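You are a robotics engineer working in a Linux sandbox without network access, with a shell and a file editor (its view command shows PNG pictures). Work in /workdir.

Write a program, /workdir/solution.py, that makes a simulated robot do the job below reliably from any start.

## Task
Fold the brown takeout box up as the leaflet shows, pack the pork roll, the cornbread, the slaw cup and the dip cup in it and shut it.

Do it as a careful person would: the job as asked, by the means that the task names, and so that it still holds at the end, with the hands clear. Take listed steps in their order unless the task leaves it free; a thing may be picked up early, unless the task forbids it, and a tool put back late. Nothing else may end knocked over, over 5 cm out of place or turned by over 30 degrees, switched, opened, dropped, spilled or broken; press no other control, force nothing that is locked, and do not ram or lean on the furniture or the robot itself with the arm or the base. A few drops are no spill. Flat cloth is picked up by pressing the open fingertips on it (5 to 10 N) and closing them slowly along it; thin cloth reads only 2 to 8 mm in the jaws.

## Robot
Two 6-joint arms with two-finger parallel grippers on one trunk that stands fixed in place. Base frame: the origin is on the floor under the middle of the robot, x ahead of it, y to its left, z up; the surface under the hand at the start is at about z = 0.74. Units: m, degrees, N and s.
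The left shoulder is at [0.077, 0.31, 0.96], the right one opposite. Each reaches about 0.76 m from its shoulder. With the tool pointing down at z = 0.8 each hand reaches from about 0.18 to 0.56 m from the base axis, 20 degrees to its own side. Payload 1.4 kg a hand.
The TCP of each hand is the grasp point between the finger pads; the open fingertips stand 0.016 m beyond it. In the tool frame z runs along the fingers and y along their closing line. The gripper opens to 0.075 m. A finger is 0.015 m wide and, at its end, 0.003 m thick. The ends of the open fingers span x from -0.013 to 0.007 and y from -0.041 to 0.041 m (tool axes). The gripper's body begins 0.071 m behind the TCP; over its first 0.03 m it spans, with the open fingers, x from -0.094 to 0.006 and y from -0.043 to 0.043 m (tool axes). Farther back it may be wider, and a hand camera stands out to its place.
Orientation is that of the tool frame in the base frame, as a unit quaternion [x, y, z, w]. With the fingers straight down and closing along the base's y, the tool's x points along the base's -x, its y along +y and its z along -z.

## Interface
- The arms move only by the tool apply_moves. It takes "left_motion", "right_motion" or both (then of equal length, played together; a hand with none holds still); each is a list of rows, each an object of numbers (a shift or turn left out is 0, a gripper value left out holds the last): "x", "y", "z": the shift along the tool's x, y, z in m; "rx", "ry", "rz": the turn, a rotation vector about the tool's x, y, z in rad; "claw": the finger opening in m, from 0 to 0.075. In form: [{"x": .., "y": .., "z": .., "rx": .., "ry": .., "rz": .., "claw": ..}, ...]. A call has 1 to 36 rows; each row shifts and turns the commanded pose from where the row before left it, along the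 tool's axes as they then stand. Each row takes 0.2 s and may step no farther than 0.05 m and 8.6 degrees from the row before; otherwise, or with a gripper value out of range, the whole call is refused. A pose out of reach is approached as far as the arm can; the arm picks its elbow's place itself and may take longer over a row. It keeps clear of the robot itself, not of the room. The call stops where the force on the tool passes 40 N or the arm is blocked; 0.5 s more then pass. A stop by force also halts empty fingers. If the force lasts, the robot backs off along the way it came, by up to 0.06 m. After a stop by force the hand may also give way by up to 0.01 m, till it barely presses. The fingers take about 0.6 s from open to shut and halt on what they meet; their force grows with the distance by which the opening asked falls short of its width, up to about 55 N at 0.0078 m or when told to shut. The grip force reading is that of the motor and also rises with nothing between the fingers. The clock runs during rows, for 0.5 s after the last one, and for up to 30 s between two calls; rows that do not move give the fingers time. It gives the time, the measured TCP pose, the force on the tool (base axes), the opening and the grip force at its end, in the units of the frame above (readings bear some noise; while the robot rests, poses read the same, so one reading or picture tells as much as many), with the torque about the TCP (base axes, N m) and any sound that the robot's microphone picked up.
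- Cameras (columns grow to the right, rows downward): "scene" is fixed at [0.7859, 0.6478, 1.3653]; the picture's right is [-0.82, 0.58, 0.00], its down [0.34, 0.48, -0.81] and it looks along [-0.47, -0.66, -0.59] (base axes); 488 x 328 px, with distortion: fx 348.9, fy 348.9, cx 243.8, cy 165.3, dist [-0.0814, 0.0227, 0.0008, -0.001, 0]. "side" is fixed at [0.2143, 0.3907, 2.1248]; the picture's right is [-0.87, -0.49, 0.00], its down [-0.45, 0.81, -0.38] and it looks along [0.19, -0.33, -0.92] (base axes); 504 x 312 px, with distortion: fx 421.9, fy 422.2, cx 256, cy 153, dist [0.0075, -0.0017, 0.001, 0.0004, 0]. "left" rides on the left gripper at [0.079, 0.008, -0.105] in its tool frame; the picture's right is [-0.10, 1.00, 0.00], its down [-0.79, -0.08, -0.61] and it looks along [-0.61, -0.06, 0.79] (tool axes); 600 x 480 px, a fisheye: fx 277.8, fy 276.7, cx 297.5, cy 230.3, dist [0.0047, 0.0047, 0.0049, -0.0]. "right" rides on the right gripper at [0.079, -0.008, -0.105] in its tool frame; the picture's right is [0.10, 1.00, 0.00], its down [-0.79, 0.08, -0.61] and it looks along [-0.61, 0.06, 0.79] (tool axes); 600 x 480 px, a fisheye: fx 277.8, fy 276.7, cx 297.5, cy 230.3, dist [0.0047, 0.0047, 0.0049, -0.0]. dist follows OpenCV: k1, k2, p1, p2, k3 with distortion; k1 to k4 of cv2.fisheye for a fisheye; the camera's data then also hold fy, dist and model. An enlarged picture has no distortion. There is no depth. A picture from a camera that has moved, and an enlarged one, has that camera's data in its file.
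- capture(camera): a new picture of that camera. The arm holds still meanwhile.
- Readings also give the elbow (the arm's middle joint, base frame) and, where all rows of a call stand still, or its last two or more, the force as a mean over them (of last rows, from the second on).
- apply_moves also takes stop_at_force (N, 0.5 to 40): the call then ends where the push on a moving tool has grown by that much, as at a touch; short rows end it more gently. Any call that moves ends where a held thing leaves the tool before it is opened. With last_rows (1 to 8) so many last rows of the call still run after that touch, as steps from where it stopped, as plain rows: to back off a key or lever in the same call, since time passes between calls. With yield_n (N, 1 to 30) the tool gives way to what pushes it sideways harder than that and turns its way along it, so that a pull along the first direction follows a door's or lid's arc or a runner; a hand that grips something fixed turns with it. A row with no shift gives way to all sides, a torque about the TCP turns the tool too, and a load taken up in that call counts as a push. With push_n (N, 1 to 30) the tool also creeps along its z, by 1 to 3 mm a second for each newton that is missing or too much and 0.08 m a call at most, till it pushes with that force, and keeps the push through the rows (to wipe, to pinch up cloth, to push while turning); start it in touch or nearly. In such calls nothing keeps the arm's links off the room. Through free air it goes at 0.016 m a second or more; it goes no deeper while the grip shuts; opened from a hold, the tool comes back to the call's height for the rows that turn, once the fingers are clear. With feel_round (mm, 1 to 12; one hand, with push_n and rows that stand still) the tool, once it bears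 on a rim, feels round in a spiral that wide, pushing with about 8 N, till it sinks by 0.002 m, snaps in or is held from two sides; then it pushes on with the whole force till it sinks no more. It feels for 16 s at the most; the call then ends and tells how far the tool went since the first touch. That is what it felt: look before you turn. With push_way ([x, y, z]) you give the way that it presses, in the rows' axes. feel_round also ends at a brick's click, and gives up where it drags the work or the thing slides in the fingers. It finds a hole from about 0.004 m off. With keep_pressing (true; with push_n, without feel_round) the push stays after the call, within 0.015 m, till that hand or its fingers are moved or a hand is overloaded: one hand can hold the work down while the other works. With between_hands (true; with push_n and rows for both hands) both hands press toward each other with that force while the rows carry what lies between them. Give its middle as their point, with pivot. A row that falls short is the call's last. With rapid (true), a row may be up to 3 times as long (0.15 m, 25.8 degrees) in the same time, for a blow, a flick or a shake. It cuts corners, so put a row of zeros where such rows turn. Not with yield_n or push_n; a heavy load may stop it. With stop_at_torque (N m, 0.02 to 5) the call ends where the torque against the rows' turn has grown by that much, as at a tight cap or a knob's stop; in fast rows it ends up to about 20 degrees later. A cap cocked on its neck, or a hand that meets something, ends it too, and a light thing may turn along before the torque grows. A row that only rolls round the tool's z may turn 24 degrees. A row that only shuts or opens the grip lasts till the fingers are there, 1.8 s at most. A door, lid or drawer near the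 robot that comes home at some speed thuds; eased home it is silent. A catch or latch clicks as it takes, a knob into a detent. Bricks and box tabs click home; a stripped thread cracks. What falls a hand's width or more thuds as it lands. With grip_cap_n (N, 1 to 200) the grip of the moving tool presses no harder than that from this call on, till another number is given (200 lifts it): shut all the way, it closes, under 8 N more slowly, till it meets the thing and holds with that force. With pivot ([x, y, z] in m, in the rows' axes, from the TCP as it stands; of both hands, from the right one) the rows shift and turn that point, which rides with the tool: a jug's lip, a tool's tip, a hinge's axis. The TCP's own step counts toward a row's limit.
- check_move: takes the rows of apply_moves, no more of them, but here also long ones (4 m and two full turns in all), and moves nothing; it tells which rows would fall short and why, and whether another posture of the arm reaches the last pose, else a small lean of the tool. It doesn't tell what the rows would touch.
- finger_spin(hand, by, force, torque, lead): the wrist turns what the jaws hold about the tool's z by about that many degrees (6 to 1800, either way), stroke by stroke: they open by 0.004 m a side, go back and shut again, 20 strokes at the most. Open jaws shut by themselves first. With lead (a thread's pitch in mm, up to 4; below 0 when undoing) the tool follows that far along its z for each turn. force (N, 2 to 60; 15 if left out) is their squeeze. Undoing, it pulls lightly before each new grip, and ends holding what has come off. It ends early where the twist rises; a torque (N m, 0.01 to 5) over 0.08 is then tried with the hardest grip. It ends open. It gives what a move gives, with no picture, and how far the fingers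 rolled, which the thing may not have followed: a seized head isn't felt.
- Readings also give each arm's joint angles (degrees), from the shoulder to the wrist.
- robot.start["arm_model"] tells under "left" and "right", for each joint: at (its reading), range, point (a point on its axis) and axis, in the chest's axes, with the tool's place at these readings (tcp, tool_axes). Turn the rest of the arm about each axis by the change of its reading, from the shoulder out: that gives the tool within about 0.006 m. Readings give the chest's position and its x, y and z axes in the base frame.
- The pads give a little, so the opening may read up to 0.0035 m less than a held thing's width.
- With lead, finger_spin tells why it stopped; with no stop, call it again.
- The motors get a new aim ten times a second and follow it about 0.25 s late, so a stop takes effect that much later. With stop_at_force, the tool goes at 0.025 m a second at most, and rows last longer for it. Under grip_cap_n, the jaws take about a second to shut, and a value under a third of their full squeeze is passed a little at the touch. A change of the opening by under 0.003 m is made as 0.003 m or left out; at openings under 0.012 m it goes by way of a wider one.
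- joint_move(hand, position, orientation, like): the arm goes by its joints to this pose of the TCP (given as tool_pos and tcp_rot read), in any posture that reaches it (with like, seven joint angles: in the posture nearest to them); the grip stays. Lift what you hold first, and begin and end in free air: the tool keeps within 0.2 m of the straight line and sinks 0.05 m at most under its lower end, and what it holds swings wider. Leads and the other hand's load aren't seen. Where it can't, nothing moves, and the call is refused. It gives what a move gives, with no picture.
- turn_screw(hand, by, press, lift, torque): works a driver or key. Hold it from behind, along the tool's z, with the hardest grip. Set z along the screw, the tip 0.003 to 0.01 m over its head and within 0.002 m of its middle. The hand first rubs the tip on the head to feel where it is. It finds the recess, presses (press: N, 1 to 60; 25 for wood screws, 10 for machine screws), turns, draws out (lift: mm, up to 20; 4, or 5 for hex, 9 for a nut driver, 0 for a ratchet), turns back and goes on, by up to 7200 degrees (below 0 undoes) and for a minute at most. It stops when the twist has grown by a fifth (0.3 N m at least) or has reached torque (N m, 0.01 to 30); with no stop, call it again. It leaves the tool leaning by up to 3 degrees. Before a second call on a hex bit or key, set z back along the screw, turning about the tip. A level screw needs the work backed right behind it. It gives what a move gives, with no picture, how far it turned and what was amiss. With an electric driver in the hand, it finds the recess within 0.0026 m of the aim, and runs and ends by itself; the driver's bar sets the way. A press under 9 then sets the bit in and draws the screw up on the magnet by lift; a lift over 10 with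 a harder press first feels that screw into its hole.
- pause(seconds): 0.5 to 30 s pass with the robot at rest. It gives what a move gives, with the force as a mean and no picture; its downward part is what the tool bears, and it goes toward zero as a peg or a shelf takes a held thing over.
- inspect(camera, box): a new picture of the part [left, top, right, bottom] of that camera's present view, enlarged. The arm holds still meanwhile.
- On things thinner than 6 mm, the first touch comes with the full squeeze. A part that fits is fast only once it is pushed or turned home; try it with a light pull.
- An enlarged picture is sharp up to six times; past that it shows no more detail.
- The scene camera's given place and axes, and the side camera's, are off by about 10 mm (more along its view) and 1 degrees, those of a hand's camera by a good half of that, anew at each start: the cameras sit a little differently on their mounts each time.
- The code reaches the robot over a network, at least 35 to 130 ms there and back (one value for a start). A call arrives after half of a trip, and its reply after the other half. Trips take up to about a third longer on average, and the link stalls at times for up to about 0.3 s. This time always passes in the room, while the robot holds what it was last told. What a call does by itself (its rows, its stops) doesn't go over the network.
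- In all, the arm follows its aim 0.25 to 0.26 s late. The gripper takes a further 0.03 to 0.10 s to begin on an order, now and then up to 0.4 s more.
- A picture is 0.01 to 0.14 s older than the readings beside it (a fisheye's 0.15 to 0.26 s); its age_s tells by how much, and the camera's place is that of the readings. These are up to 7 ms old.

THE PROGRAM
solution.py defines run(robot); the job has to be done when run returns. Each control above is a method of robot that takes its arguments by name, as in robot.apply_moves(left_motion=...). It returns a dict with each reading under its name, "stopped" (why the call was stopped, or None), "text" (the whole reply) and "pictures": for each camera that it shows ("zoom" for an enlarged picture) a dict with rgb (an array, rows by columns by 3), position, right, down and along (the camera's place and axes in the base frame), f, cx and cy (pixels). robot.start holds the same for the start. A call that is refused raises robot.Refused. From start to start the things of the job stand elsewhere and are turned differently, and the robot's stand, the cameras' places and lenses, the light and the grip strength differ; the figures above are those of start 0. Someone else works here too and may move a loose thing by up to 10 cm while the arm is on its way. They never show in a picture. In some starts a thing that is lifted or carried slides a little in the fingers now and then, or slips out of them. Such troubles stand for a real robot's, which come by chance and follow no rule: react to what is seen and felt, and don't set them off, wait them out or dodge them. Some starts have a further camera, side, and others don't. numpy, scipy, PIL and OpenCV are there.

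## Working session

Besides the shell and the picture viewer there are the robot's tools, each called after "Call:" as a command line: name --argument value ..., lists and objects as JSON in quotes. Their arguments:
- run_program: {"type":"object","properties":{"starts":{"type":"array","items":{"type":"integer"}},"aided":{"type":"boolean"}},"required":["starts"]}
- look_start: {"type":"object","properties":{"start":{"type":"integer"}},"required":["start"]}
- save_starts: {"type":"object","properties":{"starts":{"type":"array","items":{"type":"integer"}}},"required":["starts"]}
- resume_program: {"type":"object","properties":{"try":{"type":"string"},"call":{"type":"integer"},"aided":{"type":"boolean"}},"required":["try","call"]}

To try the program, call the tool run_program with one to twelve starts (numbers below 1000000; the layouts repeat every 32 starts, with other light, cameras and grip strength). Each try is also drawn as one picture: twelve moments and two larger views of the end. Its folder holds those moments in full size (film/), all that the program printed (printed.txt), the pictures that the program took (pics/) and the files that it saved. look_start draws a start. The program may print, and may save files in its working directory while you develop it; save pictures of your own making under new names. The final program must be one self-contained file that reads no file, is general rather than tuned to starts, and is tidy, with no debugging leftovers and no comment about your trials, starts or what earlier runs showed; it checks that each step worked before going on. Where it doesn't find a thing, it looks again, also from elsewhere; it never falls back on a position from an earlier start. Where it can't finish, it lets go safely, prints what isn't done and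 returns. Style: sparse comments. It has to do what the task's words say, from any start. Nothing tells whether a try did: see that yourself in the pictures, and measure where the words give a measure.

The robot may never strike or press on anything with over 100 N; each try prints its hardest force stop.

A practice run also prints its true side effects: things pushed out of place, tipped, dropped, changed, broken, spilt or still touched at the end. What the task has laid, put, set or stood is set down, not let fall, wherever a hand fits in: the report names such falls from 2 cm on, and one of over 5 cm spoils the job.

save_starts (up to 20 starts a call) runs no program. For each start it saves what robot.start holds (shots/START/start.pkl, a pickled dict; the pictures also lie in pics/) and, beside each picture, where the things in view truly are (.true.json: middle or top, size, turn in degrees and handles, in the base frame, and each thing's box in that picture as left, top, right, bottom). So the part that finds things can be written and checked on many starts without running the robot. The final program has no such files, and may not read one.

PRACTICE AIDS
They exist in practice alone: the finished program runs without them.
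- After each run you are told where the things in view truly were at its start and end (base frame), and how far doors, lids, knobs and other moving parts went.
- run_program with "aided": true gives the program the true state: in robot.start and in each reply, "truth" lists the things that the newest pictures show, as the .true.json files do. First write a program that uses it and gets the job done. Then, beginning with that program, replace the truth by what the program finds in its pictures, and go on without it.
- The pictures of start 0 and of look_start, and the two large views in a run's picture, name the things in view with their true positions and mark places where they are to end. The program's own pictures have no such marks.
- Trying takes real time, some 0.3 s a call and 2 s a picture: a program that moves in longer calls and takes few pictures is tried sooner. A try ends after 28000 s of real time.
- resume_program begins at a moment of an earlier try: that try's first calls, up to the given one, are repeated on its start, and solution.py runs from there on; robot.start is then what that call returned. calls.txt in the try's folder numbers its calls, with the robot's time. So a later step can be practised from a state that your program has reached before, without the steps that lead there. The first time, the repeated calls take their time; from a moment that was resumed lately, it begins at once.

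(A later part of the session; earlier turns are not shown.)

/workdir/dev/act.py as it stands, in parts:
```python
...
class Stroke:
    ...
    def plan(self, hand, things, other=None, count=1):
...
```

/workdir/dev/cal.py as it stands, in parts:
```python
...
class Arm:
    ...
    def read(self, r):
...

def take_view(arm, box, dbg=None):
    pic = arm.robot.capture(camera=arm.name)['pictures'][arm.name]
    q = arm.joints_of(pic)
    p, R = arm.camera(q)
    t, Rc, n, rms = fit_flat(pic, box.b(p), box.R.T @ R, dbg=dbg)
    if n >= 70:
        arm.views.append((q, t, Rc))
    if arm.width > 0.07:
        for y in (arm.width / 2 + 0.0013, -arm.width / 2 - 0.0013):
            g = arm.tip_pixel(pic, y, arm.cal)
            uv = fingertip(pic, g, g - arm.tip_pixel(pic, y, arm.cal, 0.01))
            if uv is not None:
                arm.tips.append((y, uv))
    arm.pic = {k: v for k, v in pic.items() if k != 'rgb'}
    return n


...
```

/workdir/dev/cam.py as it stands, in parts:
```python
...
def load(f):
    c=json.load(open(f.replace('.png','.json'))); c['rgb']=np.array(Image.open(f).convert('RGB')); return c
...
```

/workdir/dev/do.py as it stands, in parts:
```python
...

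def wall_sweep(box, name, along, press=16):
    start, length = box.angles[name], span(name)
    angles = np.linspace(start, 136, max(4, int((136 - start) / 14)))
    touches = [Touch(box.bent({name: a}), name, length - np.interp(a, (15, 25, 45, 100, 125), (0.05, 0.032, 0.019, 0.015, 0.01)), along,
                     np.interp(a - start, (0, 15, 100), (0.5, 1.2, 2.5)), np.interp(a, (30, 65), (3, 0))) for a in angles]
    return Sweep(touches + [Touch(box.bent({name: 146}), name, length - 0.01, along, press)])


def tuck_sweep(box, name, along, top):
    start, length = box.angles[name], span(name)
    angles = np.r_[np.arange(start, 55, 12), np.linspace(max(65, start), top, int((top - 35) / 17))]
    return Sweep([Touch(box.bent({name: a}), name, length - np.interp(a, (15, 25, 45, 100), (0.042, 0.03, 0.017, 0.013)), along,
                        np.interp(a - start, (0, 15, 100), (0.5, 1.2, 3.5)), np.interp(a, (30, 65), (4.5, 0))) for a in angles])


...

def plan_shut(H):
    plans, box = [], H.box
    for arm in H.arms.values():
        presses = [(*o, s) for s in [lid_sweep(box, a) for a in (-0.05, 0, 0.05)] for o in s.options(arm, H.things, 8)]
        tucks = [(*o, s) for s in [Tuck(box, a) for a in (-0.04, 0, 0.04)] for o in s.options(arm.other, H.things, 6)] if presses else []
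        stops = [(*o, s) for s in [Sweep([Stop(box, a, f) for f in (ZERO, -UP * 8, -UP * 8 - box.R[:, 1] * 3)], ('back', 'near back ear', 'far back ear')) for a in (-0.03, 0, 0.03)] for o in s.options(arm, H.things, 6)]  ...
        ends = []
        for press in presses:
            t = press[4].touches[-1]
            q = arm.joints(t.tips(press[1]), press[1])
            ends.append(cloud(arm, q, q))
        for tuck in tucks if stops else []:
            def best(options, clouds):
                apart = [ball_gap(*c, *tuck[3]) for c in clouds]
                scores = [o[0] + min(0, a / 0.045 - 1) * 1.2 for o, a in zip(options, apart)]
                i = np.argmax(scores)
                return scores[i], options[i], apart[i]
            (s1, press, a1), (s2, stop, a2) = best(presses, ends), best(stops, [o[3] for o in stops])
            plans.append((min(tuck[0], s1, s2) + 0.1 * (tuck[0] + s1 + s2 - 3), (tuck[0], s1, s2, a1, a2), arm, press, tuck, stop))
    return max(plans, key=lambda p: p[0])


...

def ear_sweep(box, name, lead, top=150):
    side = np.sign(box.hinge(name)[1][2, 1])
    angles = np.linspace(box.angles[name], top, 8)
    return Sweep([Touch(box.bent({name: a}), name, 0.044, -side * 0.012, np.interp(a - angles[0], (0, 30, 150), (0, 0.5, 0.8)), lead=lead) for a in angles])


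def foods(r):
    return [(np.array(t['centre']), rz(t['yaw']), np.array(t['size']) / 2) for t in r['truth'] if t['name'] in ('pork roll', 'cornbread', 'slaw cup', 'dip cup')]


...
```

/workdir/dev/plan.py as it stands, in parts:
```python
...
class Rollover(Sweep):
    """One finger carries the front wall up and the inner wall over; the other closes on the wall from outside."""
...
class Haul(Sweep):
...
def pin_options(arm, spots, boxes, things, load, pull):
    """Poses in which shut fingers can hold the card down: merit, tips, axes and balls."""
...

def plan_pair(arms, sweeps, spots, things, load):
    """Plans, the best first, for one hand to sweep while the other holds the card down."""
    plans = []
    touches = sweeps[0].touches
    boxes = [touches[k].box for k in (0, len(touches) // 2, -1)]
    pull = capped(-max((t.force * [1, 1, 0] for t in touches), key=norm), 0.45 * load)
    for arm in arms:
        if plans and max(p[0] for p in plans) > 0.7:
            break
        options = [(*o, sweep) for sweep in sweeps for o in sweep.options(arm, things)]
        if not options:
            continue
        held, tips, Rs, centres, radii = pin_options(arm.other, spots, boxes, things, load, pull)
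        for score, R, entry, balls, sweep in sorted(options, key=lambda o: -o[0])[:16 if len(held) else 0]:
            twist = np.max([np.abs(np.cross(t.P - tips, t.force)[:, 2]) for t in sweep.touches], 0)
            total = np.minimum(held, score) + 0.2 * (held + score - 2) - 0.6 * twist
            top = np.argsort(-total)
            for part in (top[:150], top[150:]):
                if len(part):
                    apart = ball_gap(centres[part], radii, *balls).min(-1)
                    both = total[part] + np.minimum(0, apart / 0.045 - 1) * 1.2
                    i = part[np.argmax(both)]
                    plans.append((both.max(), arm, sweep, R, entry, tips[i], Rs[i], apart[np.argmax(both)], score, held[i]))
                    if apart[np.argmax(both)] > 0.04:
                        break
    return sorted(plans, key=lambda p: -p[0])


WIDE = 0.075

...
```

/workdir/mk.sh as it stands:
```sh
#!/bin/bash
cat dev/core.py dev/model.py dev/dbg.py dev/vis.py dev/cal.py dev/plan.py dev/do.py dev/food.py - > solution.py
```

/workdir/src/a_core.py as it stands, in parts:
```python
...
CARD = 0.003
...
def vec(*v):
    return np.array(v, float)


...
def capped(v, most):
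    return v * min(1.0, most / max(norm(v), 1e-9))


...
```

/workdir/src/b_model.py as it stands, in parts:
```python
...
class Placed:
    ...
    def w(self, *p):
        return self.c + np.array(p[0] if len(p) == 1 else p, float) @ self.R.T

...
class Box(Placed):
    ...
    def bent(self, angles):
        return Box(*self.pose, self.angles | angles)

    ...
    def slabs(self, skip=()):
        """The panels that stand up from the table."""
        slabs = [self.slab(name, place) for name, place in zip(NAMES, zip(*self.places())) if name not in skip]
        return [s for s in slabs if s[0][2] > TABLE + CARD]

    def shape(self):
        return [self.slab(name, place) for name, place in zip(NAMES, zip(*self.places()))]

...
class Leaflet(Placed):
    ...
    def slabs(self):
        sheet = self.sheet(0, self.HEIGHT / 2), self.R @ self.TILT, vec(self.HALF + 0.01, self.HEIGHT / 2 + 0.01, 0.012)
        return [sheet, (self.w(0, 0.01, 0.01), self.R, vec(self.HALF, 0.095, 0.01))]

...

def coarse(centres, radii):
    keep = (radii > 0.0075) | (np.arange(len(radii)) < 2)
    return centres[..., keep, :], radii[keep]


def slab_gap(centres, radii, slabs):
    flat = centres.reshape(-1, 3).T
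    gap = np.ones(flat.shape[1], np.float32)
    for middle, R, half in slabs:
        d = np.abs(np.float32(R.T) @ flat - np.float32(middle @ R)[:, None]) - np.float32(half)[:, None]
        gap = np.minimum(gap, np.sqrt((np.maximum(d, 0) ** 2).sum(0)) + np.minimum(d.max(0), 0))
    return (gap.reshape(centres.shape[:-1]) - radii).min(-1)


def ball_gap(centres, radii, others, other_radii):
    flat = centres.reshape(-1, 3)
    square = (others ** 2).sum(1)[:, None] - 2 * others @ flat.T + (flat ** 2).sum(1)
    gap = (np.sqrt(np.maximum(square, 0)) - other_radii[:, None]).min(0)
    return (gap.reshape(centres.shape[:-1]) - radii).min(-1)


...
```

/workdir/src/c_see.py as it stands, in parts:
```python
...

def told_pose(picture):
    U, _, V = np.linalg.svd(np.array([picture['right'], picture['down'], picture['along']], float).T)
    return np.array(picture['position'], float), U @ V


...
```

```bash
cd /workdir && python3 - <<'E'
c=open('dev/cal.py').read()
c=c[:c.index('def take_view')].replace('campose','told_pose')
open('src/d_arm.py','w').write('\n\n'+c.rstrip()+'\n')
p=open('dev/plan.py').read()
d=open('dev/do.py').read()
extra=d[d.index('def wall_sweep'):d.index('def plan_shut')]+d[d.index('def ear_sweep'):d.index('def foods(r)')]
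extra+='''def grid(box, xs, ys):
    return [box.w(x, y, CARD) for x in xs for y in ys]


def wall_job(box, name):
    return [wall_sweep(box, name, a) for a in (-0.03, 0, 0.03)], grid(box, (-0.04, 0.04), (-0.17, -0.13, -0.06, 0, 0.13, 0.2)), 10


def ear_job(box, name):
    return [ear_sweep(box, name, lead) for lead in (12, 1)], grid(box, (-0.05, 0.05), (-0.18, -0.12, -0.05, 0.05, 0.12, 0.2)), 8


def front_job(box, name):
    return [Rollover(box, a) for a in (-0.02, 0, 0.02)], grid(box, (-0.05, 0, 0.05), (0, 0.03, 0.06)), 10


def wing_job(box, name):
    return [tuck_sweep(box, name, a, 165) for a in (-0.02, 0, 0.02)], grid(box, (-0.04, 0, 0.04), (0.17, 0.2, 0.23, 0.27)), 12


def flap_job(box, name):
    return [tuck_sweep(box, name, a, 108) for a in (-0.02, 0, 0.02)], grid(box, (-0.04, 0, 0.04), (0.17, 0.2, 0.23)), 12


def lid_job(box, name):
    boxes = [box] + [box.bent({'back': a, 'lid': a / 10}) for a in (10, 20, 32, 45, 58)]
    hauls = [Haul(boxes, wing, vec(0.028, side * a, 0), (wing,), 0.8) for wing, side in (('near wing', 1), ('far wing', -1)) for a in (-0.03, -0.01)]
    return hauls, grid(box, (-0.05, 0, 0.05), (-0.03, 0, 0.03)), 10
'''
open('src/e_plan.py','w').write(p+'\n\n'+extra)
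E
grep -n "Haul\|spots" runs/081_start17/*.py | tail -5
cat > tp.py <<'E'
import pickle,glob,time,sys
for f in ('a_core','b_model','c_see','d_arm','e_plan'): exec(compile(open(f'/workdir/src/{f}.py').read(),f,'exec'))
np.set_printoptions(suppress=True,linewidth=200,precision=2)
class Rb: start=pickle.load(open('/workdir/shots/17/start.pkl','rb'))
L,R=Arm(Rb,'left'),Arm(Rb,'right'); L.other,R.other=R,L; ARMS=[R,L]
LAY=pickle.load(open('/workdir/layouts.pkl','rb'))
EARS=['near back ear','far back ear','near front ear','far front ear']
WALLS={'near':89,'far':89}; ST_E=WALLS|dict.fromkeys(EARS,85); ST_F=ST_E|{'front':90,'top':81,'inner':98,'near front ear':90,'far front ear':90}
ST_W=ST_F|{'near wing':95,'far wing':95}; ST_L=ST_W|{'flap':66}
OPS={'near':(wall_job,{'near':18}),'far':(wall_job,{'near':89,'far':18})}
OPS|={e:(ear_job,WALLS) for e in EARS}
OPS|={'top':(front_job,ST_E|{'top':22}),'near wing':(wing_job,ST_F|{'near wing':18}),'far wing':(wing_job,ST_F|{'near wing':95,'far wing':18}),'flap':(flap_job,ST_W|{'flap':18}),'lid':(lid_job,ST_L)}
def op(name,pose,things):
    job,st=OPS[name]; sw,spots,load=job(Box(*pose,st),name); p=plan_pair(ARMS,sw,spots,things,load)
    return (p[0][0],p[0][1].name[0]) if p else (-1,'-')
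E
cat > t.py <<'E'
exec(open('tp.py').read())
import cProfile,pstats
th=Leaflet(*LAY[3]['leaflet']).slabs()
pr=cProfile.Profile(); pr.enable()
for n in OPS:
    t=time.time(); print(n,op(n,(0.41,-0.06,135) if n not in('near wing','far wing','flap','lid') else (0.5,0.03,135),th),'%.1f'%(time.time()-t))
pr.disable(); pstats.Stats(pr).sort_stats('tottime').print_stats(12)
E
OMP_NUM_THREADS=1 python3 t.py | cut -c1-150
```

```text
1205:        score, arm, spot, stance = plan_drag(self.arms.values(), box, goal, spots, self.things, load)
1521:            spots=[B.w(x,y,CARD) for x in (-.04,0,.04) for y in (.17,.2,.23)[n=='flap':]]
1522:            H.fold([tuck_sweep(B,n,a,top) for a in (-.02,0,.02)],spots,load=12,hold=2)
1526:        spots=[B.w(-0.058,y,CARD) for y in (-.02,-.035)]
1527:        arm,holder,haul,Q=H.pair([Haul(boxes,n,vec(0.028,al,0),(n,),sw) for sw in (0.8,1) for al in (-.03,-.01)],spots,10,('right',))
near (np.float64(0.8317096316408169), 'l') 15.5
far (np.float64(0.8218214913563231), 'r') 7.2
near back ear (np.float64(0.5887403156118363), 'r') 6.6
far back ear (np.float64(0.8530794840052681), 'r') 8.2
near front ear (np.float64(0.8811972445687389), 'l') 13.5
far front ear (np.float64(0.3867889388800126), 'r') 4.6
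top (np.float64(0.9412254655953328), 'l') 4.1
near wing (np.float64(0.758138511611138), 'l') 15.7
far wing (np.float64(0.8041906057951106), 'r') 5.3
flap (np.float64(0.7814301597193041), 'r') 2.3
lid (np.float64(0.8870048524618325), 'r') 2.4
         3279659 function calls (3277396 primitive calls) in 85.481 seconds

   Ordered by: internal time
   List reduced from 242 to 12 due to restriction <12>

   ncalls  tottime  percall  cumtime  percall filename:lineno(function)
      266   55.450    0.208   57.264    0.215 b_model:249(ball_gap)
     1575    5.265    0.003    6.519    0.004 b_model:240(slab_gap)
    86726    3.938    0.000    3.938    0.000 {method 'reduce' of 'numpy.ufunc' objects}
      668    2.641    0.004    3.541    0.005 e_plan:106(standoff)
     1695    2.333    0.001    4.165    0.002 b_model:227(body)
     6860    2.309    0.000    4.320    0.001 a_core:122(links)
      840    1.229    0.001    1.294    0.002 d_arm:39(mounted)
    68109    0.979    0.000    2.519    0.000 a_core:55(about)
    20256    0.760    0.000    0.760    0.000 {Rodrigues}
    70279    0.683    0.000    0.683    0.000 a_core:51(cosd)
     2170    0.656    0.000    1.339    0.001 a_core:105(ik)
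    70303    0.610    0.000    0.610    0.000 a_core:47(sind)
```

```bash
cd /workdir && python3 - <<'E'
s=open('src/b_model.py').read()
a=s.index('def coarse(centres, radii):'); b=s.index('def slab_gap')
s=s[:a]+'''def coarse(centres, radii):
    keep = (radii > 0.0075) | (np.arange(len(radii)) < 2)
    return centres[..., keep, :], radii[keep]


def bulk(centres, radii):
    keep = (radii > 0.0195) & (radii != np.float32(0.031)) & (radii != np.float32(0.038))
    return centres[..., keep, :], radii[keep]


'''+s[b:]
s=s.replace('''    square = (others ** 2).sum(1)[:, None] - 2 * others @ flat.T + (flat ** 2).sum(1)
    gap = (np.sqrt(np.maximum(square, 0)) - other_radii[:, None]).min(0)
    return (gap.reshape(centres.shape[:-1]) - radii).min(-1)''','''    pairs = (-2 * others) @ flat.T
    pairs += (others ** 2).sum(1)[:, None] + np.float32(1e-6)
    pairs += (flat ** 2).sum(1)
    np.sqrt(np.abs(pairs, out=pairs), out=pairs)
    pairs -= other_radii[:, None]
    return (pairs.min(0).reshape(centres.shape[:-1]) - radii).min(-1)''')
s=s.replace("keep = (radii > 0.0195) & (radii != np.float32(0.031)) & (radii != np.float32(0.038))\n    return centres[..., keep, :], radii[keep]","keep = np.nonzero(radii > 0.0195)[0]\n    return centres[..., keep, :], radii[keep]")
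open('src/b_model.py','w').write(s)
s=open('src/e_plan.py').read()
a=s.index('def plan_pair'); b=s.index('WIDE = 0.075')
s=s[:a]+'''def crowding(apart):
    return np.minimum(0, apart / 0.045 - 1) * 1.2


def plan_pair(arms, sweeps, spots, things, load):
    """Plans, the best first, for one hand to sweep while the other holds the card down."""
    plans = []
    touches = sweeps[0].touches
    boxes = [touches[k].box for k in (0, len(touches) // 2, -1)]
    pull = capped(-max((t.force * [1, 1, 0] for t in touches), key=norm), 0.45 * load)
    best = -1
    for arm in arms:
        options = [(*o, sweep) for sweep in sweeps for o in sweep.options(arm, things)] if best < 0.7 else []
        options = sorted((o for o in options if o[0] > best), key=lambda o: -o[0])[:16]
        if not options:
            continue
        held, tips, Rs, centres, radii = pin_options(arm.other, spots, boxes, things, load, pull)
        for score, R, entry, balls, sweep in options if len(held) else []:
            twist = np.max([np.abs(np.cross(t.P - tips, t.force)[:, 2]) for t in sweep.touches], 0)
            total = np.minimum(held, score) + 0.2 * (held + score - 2) - 0.6 * twist
            if total.max() < best - 0.1:
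                continue
            bound = total + crowding(ball_gap(*bulk(centres[:, 1], radii), *bulk(*balls)))
            order, top = np.argsort(-bound), None
            for part in np.split(order[:240], range(20, min(240, len(order)), 20)):
                if top and bound[part[0]] < max(top[0] + 0.02, best - 0.1):
                    break
                apart = ball_gap(centres[part], radii, *balls).min(-1)
                both = total[part] + crowding(apart)
                k = np.argmax(both)
                if not top or both[k] > top[0]:
                    top = both[k], arm, sweep, R, entry, tips[part[k]], Rs[part[k]], apart[k], score, held[part[k]]
            plans.append(top)
            best = max(best, top[0])
    return sorted(plans, key=lambda p: -p[0])


'''+s[b:]
open('src/e_plan.py','w').write(s)
E
OMP_NUM_THREADS=1 python3 t.py | cut -c1-150; env | grep -i thread; python3 -c "import numpy; numpy.show_config()" | grep -i -A2 "name" | head -12
```

```text
near (np.float64(0.8317096316408169), 'l') 6.0
far (np.float64(0.8218214913563231), 'r') 2.3
near back ear (np.float64(0.5887403156118363), 'r') 2.6
far back ear (np.float64(0.8530794840052681), 'r') 1.5
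near front ear (np.float64(0.8811972445687389), 'l') 2.9
far front ear (np.float64(0.3867889388800126), 'r') 1.2
top (np.float64(0.9412254655953328), 'l') 1.2
near wing (np.float64(0.758138511611138), 'l') 4.8
far wing (np.float64(0.8041906057951106), 'r') 2.5
flap (np.float64(0.7814301597193041), 'r') 2.0
lid (np.float64(0.8870048524618325), 'r') 0.9
         3286331 function calls (3284068 primitive calls) in 28.038 seconds

   Ordered by: internal time
   List reduced from 251 to 12 due to restriction <12>

   ncalls  tottime  percall  cumtime  percall filename:lineno(function)
     1575    4.905    0.003    6.088    0.004 b_model:245(slab_gap)
      668    2.578    0.004    3.439    0.005 e_plan:106(standoff)
     1695    2.550    0.002    4.373    0.003 b_model:227(body)
    86503    2.232    0.000    2.232    0.000 {method 'reduce' of 'numpy.ufunc' objects}
     6860    2.219    0.000    4.146    0.001 a_core:122(links)
      840    1.203    0.001    1.265    0.002 d_arm:39(mounted)
    68109    0.947    0.000    2.422    0.000 a_core:55(about)
    20256    0.736    0.000    0.736    0.000 {Rodrigues}
    70279    0.659    0.000    0.659    0.000 a_core:51(cosd)
     2170    0.636    0.000    1.305    0.001 a_core:105(ik)
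    70303    0.586    0.000    0.586    0.000 a_core:47(sind)
      264    0.579    0.002    0.731    0.003 b_model:254(ball_gap)


      "name": "gcc",
      "linker": "ld.bfd",
      "version": "14.2.1",
--
      "name": "cython",
      "linker": "cython",
      "version": "3.2.1",
--
      "name": "gcc",
      "linker": "ld.bfd",
      "version": "14.2.1",
--
numpy/__config__.py:155: UserWarning: Install `pyyaml` for better output
  warnings.warn("Install `pyyaml` for better output", stacklevel=1)
```

```bash
cd /workdir; ls; ls src dev; wc -l src/*.py dev/*.py; cat src/a_core.py
```

```text
blank.png
dev
found.pkl
geo.py
last.sh
lay.py
layouts.pkl
lock
log.txt
m.png
m2.png
mk.sh
mont.py
obs.pkl
old
ov.py
pics
res.sh
runs
shots
solution.py
src
start0
t.py
t2.py
tools
tp.py
tv.py
dev:
act.py
act_old.py
cal.py
cam.py
core.py
dbg.py
do.py
food.py
front.py
lib0.py
lib1.py
model.py
plan.py
vis.py
x1.py

src:
a_core.py
b_model.py
c_see.py
d_arm.py
e_plan.py
   153 src/a_core.py
   287 src/b_model.py
   232 src/c_see.py
   198 src/d_arm.py
   497 src/e_plan.py
   340 dev/act.py
   173 dev/act_old.py
   241 dev/cal.py
    25 dev/cam.py
   151 dev/core.py
    53 dev/dbg.py
   445 dev/do.py
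    84 dev/food.py
    79 dev/front.py
    16 dev/lib0.py
    75 dev/lib1.py
   146 dev/model.py
   378 dev/plan.py
    73 dev/vis.py
    19 dev/x1.py
  3665 total
import copy
import time  #D

import cv2
import numpy as np
from scipy.optimize import least_squares
from scipy.spatial.transform import Rotation as Rot

TABLE = 0.74
CARD = 0.003
UP = np.array([0.0, 0.0, 1.0])
ZERO = np.zeros(3)
TIP = np.array([0.0, 0.0, 0.016])
WRIST = np.array([0.0447, 0.0, 0.182])
UPPER, FORE, HAND = 0.264, 0.2522, 0.074
GAINS = np.array([80.0, 80, 80, 10, 10, 10])
LIMITS = np.array([[-148, -88, 16, -88, -88, -118], [173, 118, 175, 88, 88, 118]])
SIDE = {'left': 1, 'right': -1}
RANDOM = np.random.default_rng(1)


def vec(*v):
    return np.array(v, float)


def norm(v):
    return np.linalg.norm(v, axis=-1)


def unit(v):
    v = np.asarray(v, float)
    return v / np.maximum(norm(v), 1e-12)[..., None]


def capped(v, most):
    return v * min(1.0, most / max(norm(v), 1e-9))


def expm(v):
    return cv2.Rodrigues(np.asarray(v, float))[0]


def logm(R):
    return Rot.from_matrix(R).as_rotvec()


def sind(a):
    return np.sin(np.radians(a))


def cosd(a):
    return np.cos(np.radians(a))


def about(k, a):
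    R = np.zeros(np.shape(a) + (3, 3))
    i, j = (k + 1) % 3, (k + 2) % 3
    R[..., k, k] = 1
    R[..., i, i] = R[..., j, j] = cosd(a)
    R[..., j, i] = sind(a)
    R[..., i, j] = -R[..., j, i]
    return R


def rx(a):
    return about(0, a)


def ry(a):
    return about(1, a)


def rz(a):
    return about(2, a)


def hor(az):
    return rz(az)[..., 0]


def lean(az, tilt):
    """Direction that is tilted from straight down toward the azimuth."""
    return (rz(az) @ ry(180 - np.asarray(tilt)))[..., 2]


def frame(z, x):
    """Tool axes from the fingers' direction and the camera's side."""
    z = unit(z)
    y = unit(np.cross(z, x))
    return np.stack([np.cross(y, z), y, z + 0 * y], -1)


def azimuth(v):
    return np.degrees(np.arctan2(v[..., 1], v[..., 0]))


def wrap(a):
    return (a + 180) % 360 - 180


def shoulder(name):
    return vec(0.06, 0.3 * SIDE[name], 0.96)


def ik(name, tip, R):
    """Joint angles for fingertip poses, and the reach left over."""
    w = tip - R @ WRIST - shoulder(name)
    a = azimuth(w)
    L = rz(-a) @ R
    yaw = np.degrees(np.arcsin(np.clip(L[..., 1, 2], -1, 1)))
    pitch = np.degrees(np.arctan2(L[..., 0, 2], L[..., 2, 2])) % 360
    r = norm(w[..., :2]) - 0.02 - HAND * sind(pitch)
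    h = w[..., 2] - HAND * cosd(pitch)
    d = np.hypot(r, h)
    el = np.arccos(np.clip((d * d - UPPER ** 2 - FORE ** 2) / (2 * UPPER * FORE), -1, 1))
    sh = np.degrees(np.arctan2(r, h) - np.arctan2(FORE * np.sin(el), UPPER + FORE * np.cos(el)))
    el = np.degrees(el) + 13.76
    roll = azimuth((rx(yaw) @ ry(-pitch) @ L)[..., 0])
    return np.stack([a, sh, el, pitch - sh - el, yaw, roll], -1), UPPER + FORE - d


def links(name, q):
    """Shoulder, elbow, wrist joints and fingertip, and the tool's axes."""
    a, sh, el, bend, yaw, roll = np.moveaxis(q, -1, 0)
    A = rz(a)
    pts = [shoulder(name) + A[..., 0] * 0.02]
    for length, angle in ((UPPER, sh), (FORE, sh + el - 13.76), (HAND, sh + el + bend)):
        pts.append(pts[-1] + (A @ ry(angle))[..., 2] * length)
    R = A @ ry(sh + el + bend) @ rx(-yaw) @ rz(roll)
    return pts + [pts[-1] + R @ WRIST], R


def fk(name, q):
    pts, R = links(name, q)
    return pts[-1], R


def jacobian(name, q):
    """Fingertip shift and turn for each joint's turn."""
    pts, R = links(name, q)
    A = rz(q[..., 0])
    axes = [A[..., 2], A[..., 1], A[..., 1], A[..., 1], -(A @ ry(q[..., 1:4].sum(-1)))[..., 0], R[..., 2]]
    points = [shoulder(name), *pts[:4], pts[3]]
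    return np.stack([np.concatenate([np.cross(a, pts[4] - p), a], -1) for a, p in zip(axes, points)], -1)


def loaded(name, q, force):
    """The angles that the soft joints must be asked for to push with this force."""
    return q + np.degrees(force @ jacobian(name, q)[..., :3, :] / GAINS)


def slack(q):
    return np.minimum(q - LIMITS[0], LIMITS[1] - q).min(-1)
```

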